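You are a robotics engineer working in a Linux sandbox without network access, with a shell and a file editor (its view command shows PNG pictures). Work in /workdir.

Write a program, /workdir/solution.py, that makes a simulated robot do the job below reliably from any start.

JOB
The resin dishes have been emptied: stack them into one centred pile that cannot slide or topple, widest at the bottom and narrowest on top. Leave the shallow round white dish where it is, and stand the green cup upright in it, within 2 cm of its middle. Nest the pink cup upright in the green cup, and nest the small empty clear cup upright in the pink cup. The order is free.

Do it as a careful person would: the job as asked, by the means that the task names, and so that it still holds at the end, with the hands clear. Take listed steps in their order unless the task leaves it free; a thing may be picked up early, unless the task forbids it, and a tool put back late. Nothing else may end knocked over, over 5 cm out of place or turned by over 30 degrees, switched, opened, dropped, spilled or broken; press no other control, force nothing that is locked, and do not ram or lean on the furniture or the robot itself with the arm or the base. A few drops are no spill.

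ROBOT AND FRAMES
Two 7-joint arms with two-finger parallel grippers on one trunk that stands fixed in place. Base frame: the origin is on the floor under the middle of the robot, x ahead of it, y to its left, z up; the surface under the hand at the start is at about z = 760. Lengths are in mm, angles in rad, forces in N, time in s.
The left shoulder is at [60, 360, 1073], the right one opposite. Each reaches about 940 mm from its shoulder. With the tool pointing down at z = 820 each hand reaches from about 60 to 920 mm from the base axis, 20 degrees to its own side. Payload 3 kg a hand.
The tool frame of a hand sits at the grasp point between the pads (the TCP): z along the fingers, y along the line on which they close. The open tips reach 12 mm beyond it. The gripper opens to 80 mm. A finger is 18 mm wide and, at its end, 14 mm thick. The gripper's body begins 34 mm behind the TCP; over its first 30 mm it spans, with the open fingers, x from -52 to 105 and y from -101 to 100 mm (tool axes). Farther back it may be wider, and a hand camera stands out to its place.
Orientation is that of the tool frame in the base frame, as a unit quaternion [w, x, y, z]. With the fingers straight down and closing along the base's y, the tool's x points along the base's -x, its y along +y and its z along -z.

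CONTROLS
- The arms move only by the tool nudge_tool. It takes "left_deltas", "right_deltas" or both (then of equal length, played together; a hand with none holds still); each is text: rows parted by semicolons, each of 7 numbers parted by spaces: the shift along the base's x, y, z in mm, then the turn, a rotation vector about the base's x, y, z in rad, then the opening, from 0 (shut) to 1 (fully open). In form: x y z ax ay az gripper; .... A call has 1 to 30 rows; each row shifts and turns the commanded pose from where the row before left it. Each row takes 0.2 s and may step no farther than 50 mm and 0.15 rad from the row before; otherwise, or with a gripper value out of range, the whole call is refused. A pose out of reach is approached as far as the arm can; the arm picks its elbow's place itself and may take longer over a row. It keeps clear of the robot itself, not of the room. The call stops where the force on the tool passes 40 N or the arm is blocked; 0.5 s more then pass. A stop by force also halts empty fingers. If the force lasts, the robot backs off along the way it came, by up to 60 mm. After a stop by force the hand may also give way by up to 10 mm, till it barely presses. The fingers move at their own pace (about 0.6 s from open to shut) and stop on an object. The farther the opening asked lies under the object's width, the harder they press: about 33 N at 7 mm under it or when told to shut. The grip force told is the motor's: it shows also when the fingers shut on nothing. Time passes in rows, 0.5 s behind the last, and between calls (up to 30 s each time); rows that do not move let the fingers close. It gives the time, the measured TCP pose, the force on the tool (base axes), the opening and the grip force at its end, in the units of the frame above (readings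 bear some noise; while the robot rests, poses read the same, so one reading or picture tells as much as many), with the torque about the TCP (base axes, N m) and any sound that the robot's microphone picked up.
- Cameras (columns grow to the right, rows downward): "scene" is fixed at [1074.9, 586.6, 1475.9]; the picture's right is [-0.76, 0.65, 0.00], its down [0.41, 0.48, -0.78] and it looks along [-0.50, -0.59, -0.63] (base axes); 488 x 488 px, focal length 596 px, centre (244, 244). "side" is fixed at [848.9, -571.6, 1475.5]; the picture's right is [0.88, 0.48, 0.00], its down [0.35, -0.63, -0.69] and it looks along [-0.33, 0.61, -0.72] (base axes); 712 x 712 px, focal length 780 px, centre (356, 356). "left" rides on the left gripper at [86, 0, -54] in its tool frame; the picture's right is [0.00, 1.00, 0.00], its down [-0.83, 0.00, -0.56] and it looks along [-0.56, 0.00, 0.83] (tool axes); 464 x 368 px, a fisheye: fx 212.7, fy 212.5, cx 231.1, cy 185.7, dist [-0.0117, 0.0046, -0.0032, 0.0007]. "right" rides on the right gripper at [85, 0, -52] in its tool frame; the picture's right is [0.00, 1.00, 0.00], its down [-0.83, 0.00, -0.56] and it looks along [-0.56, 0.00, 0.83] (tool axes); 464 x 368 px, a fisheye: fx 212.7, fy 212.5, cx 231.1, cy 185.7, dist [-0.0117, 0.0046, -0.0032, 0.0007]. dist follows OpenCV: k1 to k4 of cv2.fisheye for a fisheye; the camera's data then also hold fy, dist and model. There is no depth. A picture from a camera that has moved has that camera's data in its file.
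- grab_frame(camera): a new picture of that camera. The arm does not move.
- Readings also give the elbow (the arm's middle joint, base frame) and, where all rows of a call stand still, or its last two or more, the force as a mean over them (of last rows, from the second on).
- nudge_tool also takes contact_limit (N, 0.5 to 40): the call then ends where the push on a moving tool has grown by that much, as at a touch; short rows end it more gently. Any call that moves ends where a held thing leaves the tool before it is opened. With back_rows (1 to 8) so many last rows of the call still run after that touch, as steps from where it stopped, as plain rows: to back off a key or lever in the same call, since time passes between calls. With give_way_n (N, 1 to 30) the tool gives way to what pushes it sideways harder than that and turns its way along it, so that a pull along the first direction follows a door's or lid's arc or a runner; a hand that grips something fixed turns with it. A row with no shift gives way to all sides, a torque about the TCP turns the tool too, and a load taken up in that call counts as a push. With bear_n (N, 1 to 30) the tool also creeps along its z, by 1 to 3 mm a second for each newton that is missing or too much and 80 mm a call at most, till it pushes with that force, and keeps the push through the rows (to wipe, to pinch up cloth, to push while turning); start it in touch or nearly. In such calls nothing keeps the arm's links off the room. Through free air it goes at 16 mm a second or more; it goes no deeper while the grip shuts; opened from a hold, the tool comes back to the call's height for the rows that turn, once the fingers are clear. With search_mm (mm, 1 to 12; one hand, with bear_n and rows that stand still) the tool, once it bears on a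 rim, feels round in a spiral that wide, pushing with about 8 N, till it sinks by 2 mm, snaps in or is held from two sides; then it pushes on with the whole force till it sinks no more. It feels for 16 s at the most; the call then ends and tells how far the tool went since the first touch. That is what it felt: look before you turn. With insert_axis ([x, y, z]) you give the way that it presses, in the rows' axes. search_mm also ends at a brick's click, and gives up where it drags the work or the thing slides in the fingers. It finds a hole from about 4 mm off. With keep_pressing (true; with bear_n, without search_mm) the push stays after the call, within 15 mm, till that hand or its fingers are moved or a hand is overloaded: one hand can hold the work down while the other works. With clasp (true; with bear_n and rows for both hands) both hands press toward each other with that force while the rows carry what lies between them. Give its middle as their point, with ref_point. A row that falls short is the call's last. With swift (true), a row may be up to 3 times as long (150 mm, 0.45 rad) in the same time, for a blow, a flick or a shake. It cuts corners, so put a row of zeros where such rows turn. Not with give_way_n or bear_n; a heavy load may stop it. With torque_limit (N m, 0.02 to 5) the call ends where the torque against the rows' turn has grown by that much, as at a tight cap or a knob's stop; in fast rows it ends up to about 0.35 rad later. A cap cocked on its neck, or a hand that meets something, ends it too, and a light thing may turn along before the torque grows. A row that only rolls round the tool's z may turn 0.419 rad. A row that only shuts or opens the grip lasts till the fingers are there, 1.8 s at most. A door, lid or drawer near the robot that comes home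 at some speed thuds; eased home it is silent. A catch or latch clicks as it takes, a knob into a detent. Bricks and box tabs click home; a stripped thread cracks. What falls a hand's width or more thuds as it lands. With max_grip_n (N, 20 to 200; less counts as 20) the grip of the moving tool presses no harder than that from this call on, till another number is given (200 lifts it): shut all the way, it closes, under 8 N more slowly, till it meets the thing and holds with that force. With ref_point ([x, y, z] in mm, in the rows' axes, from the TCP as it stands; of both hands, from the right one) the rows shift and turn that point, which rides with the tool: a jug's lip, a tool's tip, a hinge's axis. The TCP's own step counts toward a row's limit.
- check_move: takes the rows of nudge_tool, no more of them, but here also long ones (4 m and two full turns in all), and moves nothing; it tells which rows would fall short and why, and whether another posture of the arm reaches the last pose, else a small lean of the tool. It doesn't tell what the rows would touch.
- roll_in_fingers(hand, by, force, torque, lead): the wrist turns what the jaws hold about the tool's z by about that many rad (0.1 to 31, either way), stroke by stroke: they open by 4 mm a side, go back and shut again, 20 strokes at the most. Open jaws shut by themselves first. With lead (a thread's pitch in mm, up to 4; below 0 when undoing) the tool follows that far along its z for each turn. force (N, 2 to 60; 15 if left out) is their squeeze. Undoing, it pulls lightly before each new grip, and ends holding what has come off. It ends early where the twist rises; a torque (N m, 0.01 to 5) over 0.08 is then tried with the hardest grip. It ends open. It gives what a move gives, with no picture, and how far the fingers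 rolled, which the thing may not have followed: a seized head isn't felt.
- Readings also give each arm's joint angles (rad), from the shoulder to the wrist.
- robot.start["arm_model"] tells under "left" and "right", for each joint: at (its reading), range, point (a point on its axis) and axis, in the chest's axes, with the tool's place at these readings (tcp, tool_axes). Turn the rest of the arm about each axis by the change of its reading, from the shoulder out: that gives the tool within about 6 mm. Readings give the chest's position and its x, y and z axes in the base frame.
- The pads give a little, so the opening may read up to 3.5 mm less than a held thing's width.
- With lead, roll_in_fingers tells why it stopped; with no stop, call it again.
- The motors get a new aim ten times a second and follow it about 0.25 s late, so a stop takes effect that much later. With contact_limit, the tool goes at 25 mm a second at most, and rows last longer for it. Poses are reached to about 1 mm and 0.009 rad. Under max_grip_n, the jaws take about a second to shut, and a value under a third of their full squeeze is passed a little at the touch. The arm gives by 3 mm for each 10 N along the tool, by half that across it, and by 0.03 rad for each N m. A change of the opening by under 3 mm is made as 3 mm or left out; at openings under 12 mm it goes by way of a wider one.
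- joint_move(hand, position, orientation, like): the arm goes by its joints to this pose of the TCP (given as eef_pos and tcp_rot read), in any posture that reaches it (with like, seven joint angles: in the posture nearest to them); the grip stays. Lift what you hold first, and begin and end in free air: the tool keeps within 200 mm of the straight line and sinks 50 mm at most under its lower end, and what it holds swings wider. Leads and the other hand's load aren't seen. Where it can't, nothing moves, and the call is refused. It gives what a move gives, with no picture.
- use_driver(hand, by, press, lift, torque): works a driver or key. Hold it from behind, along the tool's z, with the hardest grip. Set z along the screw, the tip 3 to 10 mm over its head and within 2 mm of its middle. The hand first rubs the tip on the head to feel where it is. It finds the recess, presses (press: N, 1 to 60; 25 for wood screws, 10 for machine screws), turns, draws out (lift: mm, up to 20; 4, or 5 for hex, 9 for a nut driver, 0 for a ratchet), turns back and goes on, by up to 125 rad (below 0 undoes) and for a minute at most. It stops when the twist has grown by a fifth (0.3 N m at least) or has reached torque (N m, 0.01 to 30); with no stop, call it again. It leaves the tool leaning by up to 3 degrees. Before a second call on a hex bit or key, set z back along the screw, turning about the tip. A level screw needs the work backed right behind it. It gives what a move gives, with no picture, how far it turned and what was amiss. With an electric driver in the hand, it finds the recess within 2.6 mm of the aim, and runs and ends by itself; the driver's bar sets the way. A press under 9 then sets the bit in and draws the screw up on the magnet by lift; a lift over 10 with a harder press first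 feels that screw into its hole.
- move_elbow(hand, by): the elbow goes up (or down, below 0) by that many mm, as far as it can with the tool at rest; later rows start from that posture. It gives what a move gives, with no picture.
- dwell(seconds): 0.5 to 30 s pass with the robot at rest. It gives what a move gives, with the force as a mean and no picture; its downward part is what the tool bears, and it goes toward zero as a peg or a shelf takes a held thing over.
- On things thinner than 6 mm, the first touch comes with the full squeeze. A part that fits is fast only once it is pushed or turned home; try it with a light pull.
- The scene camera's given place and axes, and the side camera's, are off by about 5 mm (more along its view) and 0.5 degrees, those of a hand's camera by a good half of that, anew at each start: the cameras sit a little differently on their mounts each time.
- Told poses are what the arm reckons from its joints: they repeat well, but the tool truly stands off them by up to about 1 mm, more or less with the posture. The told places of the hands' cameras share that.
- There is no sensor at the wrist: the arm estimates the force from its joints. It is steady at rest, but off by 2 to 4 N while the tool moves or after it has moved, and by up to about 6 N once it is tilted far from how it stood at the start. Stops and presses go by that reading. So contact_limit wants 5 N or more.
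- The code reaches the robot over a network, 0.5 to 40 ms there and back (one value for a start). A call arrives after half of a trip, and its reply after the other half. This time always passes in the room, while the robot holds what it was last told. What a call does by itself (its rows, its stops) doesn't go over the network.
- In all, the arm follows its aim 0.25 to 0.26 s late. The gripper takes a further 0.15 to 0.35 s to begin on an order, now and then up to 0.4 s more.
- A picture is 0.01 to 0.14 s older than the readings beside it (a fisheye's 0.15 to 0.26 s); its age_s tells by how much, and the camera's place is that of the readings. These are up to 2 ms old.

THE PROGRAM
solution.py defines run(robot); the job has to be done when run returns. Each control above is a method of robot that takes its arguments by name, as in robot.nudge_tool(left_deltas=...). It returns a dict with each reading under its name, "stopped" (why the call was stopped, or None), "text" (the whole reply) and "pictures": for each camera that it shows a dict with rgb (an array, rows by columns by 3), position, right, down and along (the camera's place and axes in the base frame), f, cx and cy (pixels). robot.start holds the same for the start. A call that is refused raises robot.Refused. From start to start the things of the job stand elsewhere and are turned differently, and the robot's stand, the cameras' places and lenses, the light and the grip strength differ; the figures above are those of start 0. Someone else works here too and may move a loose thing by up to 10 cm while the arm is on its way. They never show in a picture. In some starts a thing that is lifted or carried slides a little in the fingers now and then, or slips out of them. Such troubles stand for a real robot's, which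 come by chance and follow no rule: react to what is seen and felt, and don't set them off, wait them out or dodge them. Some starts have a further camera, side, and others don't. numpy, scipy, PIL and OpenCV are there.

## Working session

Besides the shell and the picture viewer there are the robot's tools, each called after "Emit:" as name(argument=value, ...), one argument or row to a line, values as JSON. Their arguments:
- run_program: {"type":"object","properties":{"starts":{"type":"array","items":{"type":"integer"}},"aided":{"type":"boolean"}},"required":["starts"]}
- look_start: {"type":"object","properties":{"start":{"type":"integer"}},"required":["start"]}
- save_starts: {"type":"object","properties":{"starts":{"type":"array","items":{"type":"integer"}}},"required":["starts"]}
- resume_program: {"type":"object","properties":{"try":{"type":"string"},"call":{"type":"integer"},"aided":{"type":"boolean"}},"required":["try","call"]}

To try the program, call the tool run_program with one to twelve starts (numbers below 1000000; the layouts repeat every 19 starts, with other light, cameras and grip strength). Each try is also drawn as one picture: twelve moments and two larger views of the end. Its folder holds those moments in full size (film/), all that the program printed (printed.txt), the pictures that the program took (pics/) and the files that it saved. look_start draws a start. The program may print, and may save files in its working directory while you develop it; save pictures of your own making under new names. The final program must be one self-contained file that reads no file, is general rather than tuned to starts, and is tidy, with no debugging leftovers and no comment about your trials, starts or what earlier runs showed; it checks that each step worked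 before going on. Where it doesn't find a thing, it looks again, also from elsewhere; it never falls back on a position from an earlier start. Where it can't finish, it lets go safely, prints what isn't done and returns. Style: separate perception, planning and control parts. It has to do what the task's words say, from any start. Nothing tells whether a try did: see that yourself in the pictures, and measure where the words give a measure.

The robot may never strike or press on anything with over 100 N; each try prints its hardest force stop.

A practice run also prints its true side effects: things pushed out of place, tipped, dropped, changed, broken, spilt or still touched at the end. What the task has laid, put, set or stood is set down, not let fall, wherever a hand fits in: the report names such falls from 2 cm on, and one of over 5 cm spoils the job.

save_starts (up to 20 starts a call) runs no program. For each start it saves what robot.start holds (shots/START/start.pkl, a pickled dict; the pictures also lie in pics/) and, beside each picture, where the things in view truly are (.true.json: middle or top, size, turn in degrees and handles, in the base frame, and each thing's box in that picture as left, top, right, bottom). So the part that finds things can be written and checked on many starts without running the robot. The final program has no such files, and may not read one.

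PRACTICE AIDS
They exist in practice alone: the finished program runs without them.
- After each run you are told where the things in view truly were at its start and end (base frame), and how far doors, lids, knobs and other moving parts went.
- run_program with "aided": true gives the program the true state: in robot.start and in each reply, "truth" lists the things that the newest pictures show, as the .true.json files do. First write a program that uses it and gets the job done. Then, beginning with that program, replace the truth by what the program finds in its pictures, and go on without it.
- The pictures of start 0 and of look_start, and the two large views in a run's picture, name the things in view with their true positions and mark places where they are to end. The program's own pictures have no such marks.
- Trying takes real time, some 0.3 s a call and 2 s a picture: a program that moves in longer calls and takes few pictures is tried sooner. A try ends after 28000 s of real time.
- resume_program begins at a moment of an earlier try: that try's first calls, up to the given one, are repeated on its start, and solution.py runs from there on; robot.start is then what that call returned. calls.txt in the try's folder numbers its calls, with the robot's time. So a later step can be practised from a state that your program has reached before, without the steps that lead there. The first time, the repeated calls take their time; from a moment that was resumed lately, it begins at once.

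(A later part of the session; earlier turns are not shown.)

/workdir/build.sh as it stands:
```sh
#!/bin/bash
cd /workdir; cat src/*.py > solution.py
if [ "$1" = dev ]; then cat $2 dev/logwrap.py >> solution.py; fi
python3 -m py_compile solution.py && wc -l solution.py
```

```bash
cd /workdir; ./build.sh; md5sum solution.py final_v1.py; python3 - <<'E'
from PIL import Image
import glob,re
W=Image.new('RGB',(1392,368))
for k,s in enumerate((210,211,212)):
    d='runs/025_start%d/'%s
    calls=[l.split() for l in open(d+'calls.txt') if l[0].isdigit()]
    lone=[i for i in range(1,len(calls)-1) if calls[i][-1]=='dwell' and calls[i-1][-1]=='nudge_tool' and calls[i+1][-1]!='dwell']
    print(s,[(calls[i][0],calls[i][1]) for i in lone])
    i=lone[-1] if calls[lone[-1]+1][-1]=='nudge_tool' and calls[lone[-1]+2][-1]=='nudge_tool' else lone[0]
    n=sum(c[-1]=='grab_frame' for c in calls[:i])
    pics=[p for p in sorted(glob.glob(d+'pics/*.png')) if not p.split('/')[-1].startswith('000')]
    print(len(pics),sum(c[-1]=='grab_frame' for c in calls),pics[n])
    W.paste(Image.open(pics[n]).convert('RGB'),(464*k,0))
W.save('/tmp/m.png')
E
```

```text
1188 solution.py
1de7ab28f213d57c1f069c81190f8924  solution.py
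1de7ab28f213d57c1f069c81190f8924  final_v1.py
210 [('77', '101.4')]
31 31 runs/025_start210/pics/097_left.png
211 [('49', '60.9')]
31 31 runs/025_start211/pics/062_right.png
212 [('54', '70.3')]
31 31 runs/025_start212/pics/070_left.png
```

View /tmp/m.png

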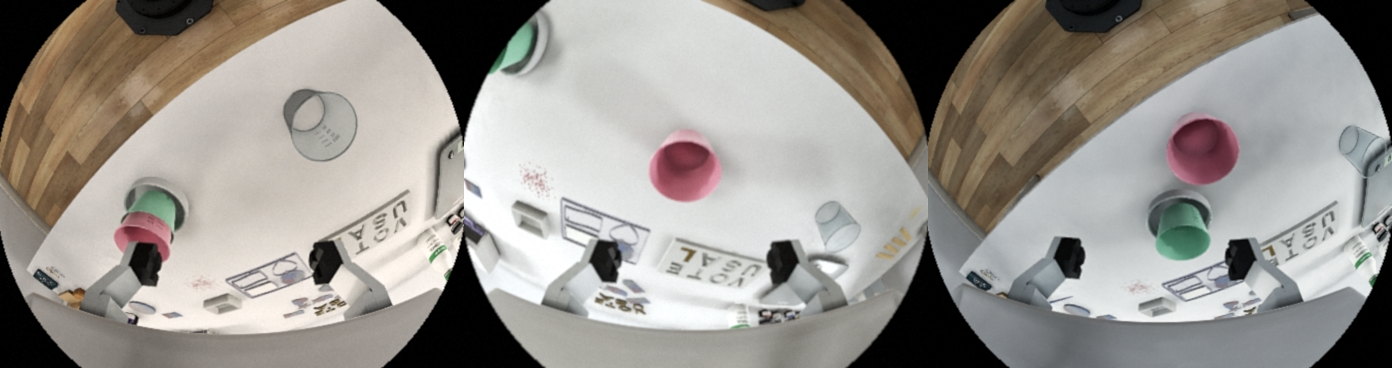

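Emit:
run_program(
  starts=[358,399,308,325],
)

```text
start 358: the program ran to its end; ended at 138 s after 110 calls; force stops 0; side effects: none; picture: runs/032_start358/film.png
truly, at the start (base frame, mm): green silicone cup middle [495.0, -351.0, 788.0], turned -16.0 degrees; coaster mould middle [533.0, -139.0, 768.0], turned -165.0 degrees; pink silicone cup middle [534.0, 146.0, 788.0], turned 108.0 degrees; spare cup middle [701.0, 79.0, 793.0], turned -116.0 degrees; resin l letter middle [819.0, 76.0, 766.0], turned -90.0 degrees; letter mould middle [845.0, 150.0, 765.0], turned -90.0 degrees; letter mould right edge middle [844.0, 82.0, 765.0], turned to 0.0 degrees (shut 0.0, open 80.0); letter mould left edge middle [843.0, 216.0, 765.0], turned to 0.0 degrees (shut 0.0, open 80.0); kitchen scale tare button middle [759.0, 365.0, 779.0], slid to -0.0 (shut 0.0, open 2.0); charm mould left edge middle [845.0, -18.0, 762.0], turned to 0.0 degrees (shut 0.0, open 80.0)
truly, at the end (base frame, mm): green silicone cup middle [534.0, -139.0, 792.0], turned 3.0 degrees; coaster mould middle [533.0, -139.0, 768.0], turned -165.0 degrees; pink silicone cup middle [534.0, -139.0, 816.0], turned 87.0 degrees; spare cup middle [534.0, -139.0, 828.0], turned -129.0 degrees; silver key clip middle [555.0, -661.0, 762.0], turned -90.0 degrees; stir stick middle [584.0, 682.0, 761.0], turned -94.0 degrees; brass key clip middle [545.0, -706.0, 762.0], turned -90.0 degrees; stir stick middle [616.0, 690.0, 761.0], turned -89.0 degrees; art brush middle [745.0, -540.0, 765.0], turned -88.0 degrees; timer dial middle [515.0, 790.0, 808.0], turned to 0.0 degrees (shut 0.0, open 355.0); oval flag charm middle [682.0, -791.0, 912.0], turned -90.0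 degrees; kitchen scale tare button middle [759.0, 365.0, 779.0], slid to -0.0 (shut 0.0, open 2.0); sanding block middle [700.0, -685.0, 775.0], turned 0.0 degrees; kitchen timer middle [515.0, 790.0, 777.0], turned -90.0 degrees; key ring middle [514.0, -795.0, 766.0], turned 10.0 degrees; key ring middle [541.0, -795.0, 766.0], turned -91.0 degrees
truly, parts that move: letter mould right edge turns from 0 (shut) to 80 (open) degrees: 0 at the start, 0 to 0 on the way, 0 at the end; letter mould left edge turns from 0 (shut) to 80 (open) degrees: 0 at the start, 0 to 0 on the way, 0 at the end; kitchen scale tare button slides from 0 (shut) to 2 (open) mm: -0 at the start, -0 to -0 on the way, -0 at the end; charm mould left edge turns from 0 (shut) to 80 (open) degrees: 0 at the start, 0 to 0 on the way, 0 at the end; charm mould right edge turns from 0 (shut) to 80 (open) degrees: -0 at the start, -0 to -0 on the way, -0 at the end; timer dial turns from 0 (shut) to 355 (open) degrees: 0 at the start, 0 to 0 on the way, 0 at the end; silver key clip gate turns from 0 (shut) to 30 (open) degrees: -0 at the start, -0 to -0 on the way, -0 at the end; brass key clip gate turns from 0 (shut) to 30 (open) degrees: -0 at the start, -0 to -0 on the way, -0 at the end
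Setback: the cup slipped out of the fingers.
Done: the green, pink and clear cups are nested in the white dish.

start 399: the program ran to its end; ended at 129 s after 92 calls; force stops 0; side effects: none; picture: runs/032_start399/film.png
truly, at the start (base frame, mm): green silicone cup middle [759.0, -212.0, 788.0], turned -10.0 degrees; coaster mould middle [588.0, -186.0, 768.0], turned 0.0 degrees; pink silicone cup middle [764.0, 95.0, 788.0], turned -70.0 degrees; spare cup middle [663.0, 376.0, 793.0], turned 154.0 degrees; charm mould right edge middle [895.0, -143.0, 762.0], turned to -0.0 degrees (shut 0.0, open 80.0)
truly, at the end (base frame, mm): green silicone cup middle [589.0, -186.0, 792.0], turned -1.0 degrees; coaster mould middle [588.0, -186.0, 768.0], turned 0.0 degrees; pink silicone cup middle [589.0, -186.0, 816.0], turned -100.0 degrees; spare cup middle [589.0, -185.0, 829.0], turned 105.0 degrees; silver key clip middle [605.0, -661.0, 762.0], turned -90.0 degrees; brass key clip middle [595.0, -706.0, 762.0], turned -90.0 degrees; stir stick middle [634.0, 682.0, 761.0], turned -94.0 degrees; stir stick middle [666.0, 690.0, 761.0], turned -89.0 degrees; timer dial middle [565.0, 790.0, 808.0], turned to 0.0 degrees (shut 0.0, open 355.0); stir stick middle [698.0, 682.0, 761.0], turned -92.0 degrees; kitchen timer middle [565.0, 790.0, 777.0], turned -90.0 degrees; art brush middle [795.0, -540.0, 765.0], turned -88.0 degrees; oval flag charm middle [732.0, -791.0, 912.0], turned -90.0 degrees; stir stick middle [730.0, 690.0, 761.0], turned -87.0 degrees; sanding block middle [750.0, -685.0, 775.0], turned 0.0 degrees; kitchen scale tare button middle [809.0, 365.0, 779.0], slid to -0.0 (shut 0.0, open 2.0)
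truly, parts that move: charm mould right edge turns from 0 (shut) to 80 (open) degrees: -0 at the start, -0 to -0 on the way, -0 at the end; kitchen scale tare button slides from 0 (shut) to 2 (open) mm: -0 at the start, -0 to -0 on the way, -0 at the end; letter mould left edge turns from 0 (shut) to 80 (open) degrees: 0 at the start, 0 to 0 on the way, 0 at the end; letter mould right edge turns from 0 (shut) to 80 (open) degrees: 0 at the start, 0 to 0 on the way, 0 at the end; charm mould left edge turns from 0 (shut) to 80 (open) degrees: 0 at the start, 0 to 0 on the way, 0 at the end; timer dial turns from 0 (shut) to 355 (open) degrees: 0 at the start, 0 to 0 on the way, 0 at the end
Done: the green, pink and clear cups are nested in the white dish.

start 308: the program ran to its end; ended at 122 s after 88 calls; force stops 0; side effects: none; picture: runs/032_start308/film.png
truly, at the start (base frame, mm): green silicone cup middle [570.0, -95.0, 788.0], turned -86.0 degrees; coaster mould middle [631.0, -240.0, 768.0], turned 74.0 degrees; pink silicone cup middle [593.0, 281.0, 788.0], turned -174.0 degrees; spare cup middle [545.0, 111.0, 793.0], turned -115.0 degrees; kitchen scale tare button middle [809.0, 365.0, 779.0], slid to -0.0 (shut 0.0, open 2.0); letter mould left edge middle [893.0, 216.0, 765.0], turned to 0.0 degrees (shut 0.0, open 80.0)
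truly, at the end (base frame, mm): green silicone cup middle [633.0, -241.0, 792.0], turned -106.0 degrees; coaster mould middle [631.0, -240.0, 768.0], turned 74.0 degrees; pink silicone cup middle [633.0, -241.0, 816.0], turned 149.0 degrees; spare cup middle [633.0, -241.0, 828.0], turned -145.0 degrees; silver key clip middle [605.0, -661.0, 762.0], turned -90.0 degrees; brass key clip middle [595.0, -706.0, 762.0], turned -90.0 degrees; stir stick middle [634.0, 682.0, 761.0], turned -94.0 degrees; stir stick middle [666.0, 690.0, 761.0], turned -89.0 degrees; timer dial middle [565.0, 790.0, 808.0], turned to 0.0 degrees (shut 0.0, open 355.0); stir stick middle [698.0, 682.0, 761.0], turned -92.0 degrees; kitchen timer middle [565.0, 790.0, 777.0], turned -90.0 degrees; art brush middle [795.0, -540.0, 765.0], turned -88.0 degrees; oval flag charm middle [732.0, -791.0, 912.0], turned -90.0 degrees; stir stick middle [730.0, 690.0, 761.0], turned -87.0 degrees; sanding block middle [750.0, -685.0, 775.0], turned 0.0 degrees; key ring middle [592.0, -795.0, 766.0], turned -91.0 degrees
truly, parts that move: kitchen scale tare button slides from 0 (shut) to 2 (open) mm: -0 at the start, -0 to -0 on the way, -0 at the end; letter mould left edge turns from 0 (shut) to 80 (open) degrees: 0 at the start, 0 to 0 on the way, 0 at the end; letter mould right edge turns from 0 (shut) to 80 (open) degrees: 0 at the start, 0 to 0 on the way, 0 at the end; charm mould left edge turns from 0 (shut) to 80 (open) degrees: 0 at the start, 0 to 0 on the way, 0 at the end; charm mould right edge turns from 0 (shut) to 80 (open) degrees: -0 at the start, -0 to -0 on the way, -0 at the end; timer dial turns from 0 (shut) to 355 (open) degrees: 0 at the start, 0 to 0 on the way, 0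 at the end
Done: the green, pink and clear cups are nested in the white dish.

start 325: the program ran to its end; ended at 144 s after 113 calls; force stops 0; side effects: none; picture: runs/032_start325/film.png
truly, at the start (base frame, mm): green silicone cup middle [566.0, -157.0, 788.0], turned -43.0 degrees; coaster mould middle [606.0, -322.0, 768.0], turned -146.0 degrees; pink silicone cup middle [692.0, -23.0, 788.0], turned -23.0 degrees; spare cup middle [685.0, 224.0, 793.0], turned -101.0 degrees
truly, at the end (base frame, mm): green silicone cup middle [608.0, -323.0, 792.0], turned -64.0 degrees; coaster mould middle [606.0, -322.0, 768.0], turned -146.0 degrees; pink silicone cup middle [608.0, -323.0, 816.0], turned -41.0 degrees; spare cup middle [608.0, -322.0, 828.0], turned -140.0 degrees; stir stick middle [634.0, 632.0, 761.0], turned -94.0 degrees; stir stick middle [666.0, 640.0, 761.0], turned -89.0 degrees; kitchen timer middle [565.0, 740.0, 777.0], turned -90.0 degrees; silver key clip middle [605.0, -711.0, 762.0], turned -90.0 degrees; stir stick middle [698.0, 632.0, 761.0], turned -92.0 degrees; brass key clip middle [595.0, -756.0, 762.0], turned -90.0 degrees; stir stick middle [730.0, 640.0, 761.0], turned -87.0 degrees; art brush middle [795.0, -590.0, 765.0], turned -88.0 degrees; kitchen scale tare button middle [809.0, 315.0, 779.0], slid to -0.0 (shut 0.0, open 2.0); sanding block middle [750.0, -735.0, 775.0], turned 0.0 degrees
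truly, parts that move: letter mould left edge turns from 0 (shut) to 80 (open) degrees: 0 at the start, 0 to 0 on the way, 0 at the end; letter mould right edge turns from 0 (shut) to 80 (open) degrees: 0 at the start, 0 to 0 on the way, 0 at the end; kitchen scale tare button slides from 0 (shut) to 2 (open) mm: -0 at the start, -0 to -0 on the way, -0 at the end; charm mould right edge turns from 0 (shut) to 80 (open) degrees: -0 at the start, -0 to -0 on the way, -0 at the end; charm mould left edge turns from 0 (shut) to 80 (open) degrees: 0 at the start, 0 to 0 on the way, 0 at the end; timer dial turns from 0 (shut) to 355 (open) degrees: 0 at the start, 0 to 0 on the way, 0 at the end; silver key clip gate turns from 0 (shut) to 30 (open) degrees: -0 at the start, -0 to -0 on the way, -0 at the end; brass key clip gate turns from 0 (shut) to 30 (open) degrees: -0 at the start, -0 to -0 on the way, -0 at the end
Setback: the cup slipped out of the fingers.
Done: the green, pink and clear cups are nested in the white dish.
```

```bash
cd /workdir; python3 - <<'E'
from PIL import Image
import glob
W=Image.new('RGB',(928,368))
for k,s in enumerate((358,325)):
    d='runs/032_start%d/'%s
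    calls=[l.split() for l in open(d+'calls.txt') if l[0].isdigit()]
    lone=[i for i in range(1,len(calls)-3) if calls[i][-1]=='dwell' and calls[i-1][-1]=='nudge_tool' and all(calls[i+j][-1]=='nudge_tool' for j in (1,2,3))]
    print(s,[(calls[i][0],calls[i][1]) for i in lone])
    n=sum(c[-1]=='grab_frame' for c in calls[:lone[0]])
    pics=[p for p in sorted(glob.glob(d+'pics/*.png')) if not p.split('/')[-1].startswith('000')]
    W.paste(Image.open(pics[n]).convert('RGB'),(464*k,0))
W.save('/tmp/m.png')
E
grep -c Setback runs/024_*/printed.txt runs/025_*/printed.txt runs/032_*/printed.txt | grep -v ":0"; md5sum solution.py
```

```text
358 [('76', '94.0')]
325 [('79', '102.8')]
runs/025_start210/printed.txt:1
runs/025_start211/printed.txt:1
runs/025_start212/printed.txt:1
runs/032_start325/printed.txt:1
runs/032_start358/printed.txt:1
1de7ab28f213d57c1f069c81190f8924  solution.py
```

View /tmp/m.png

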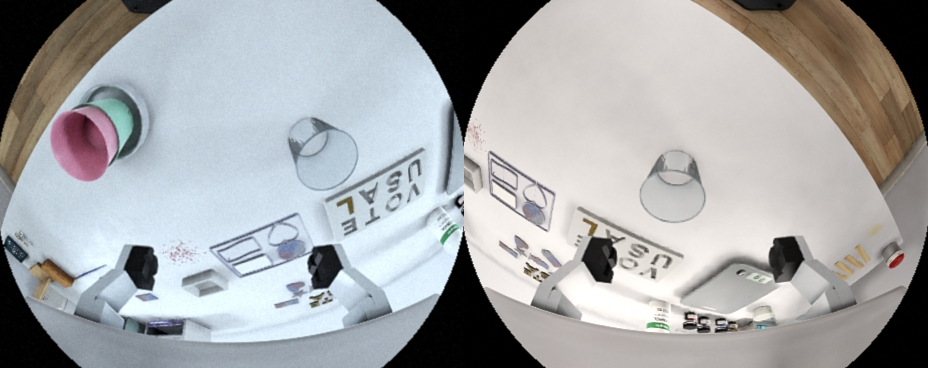

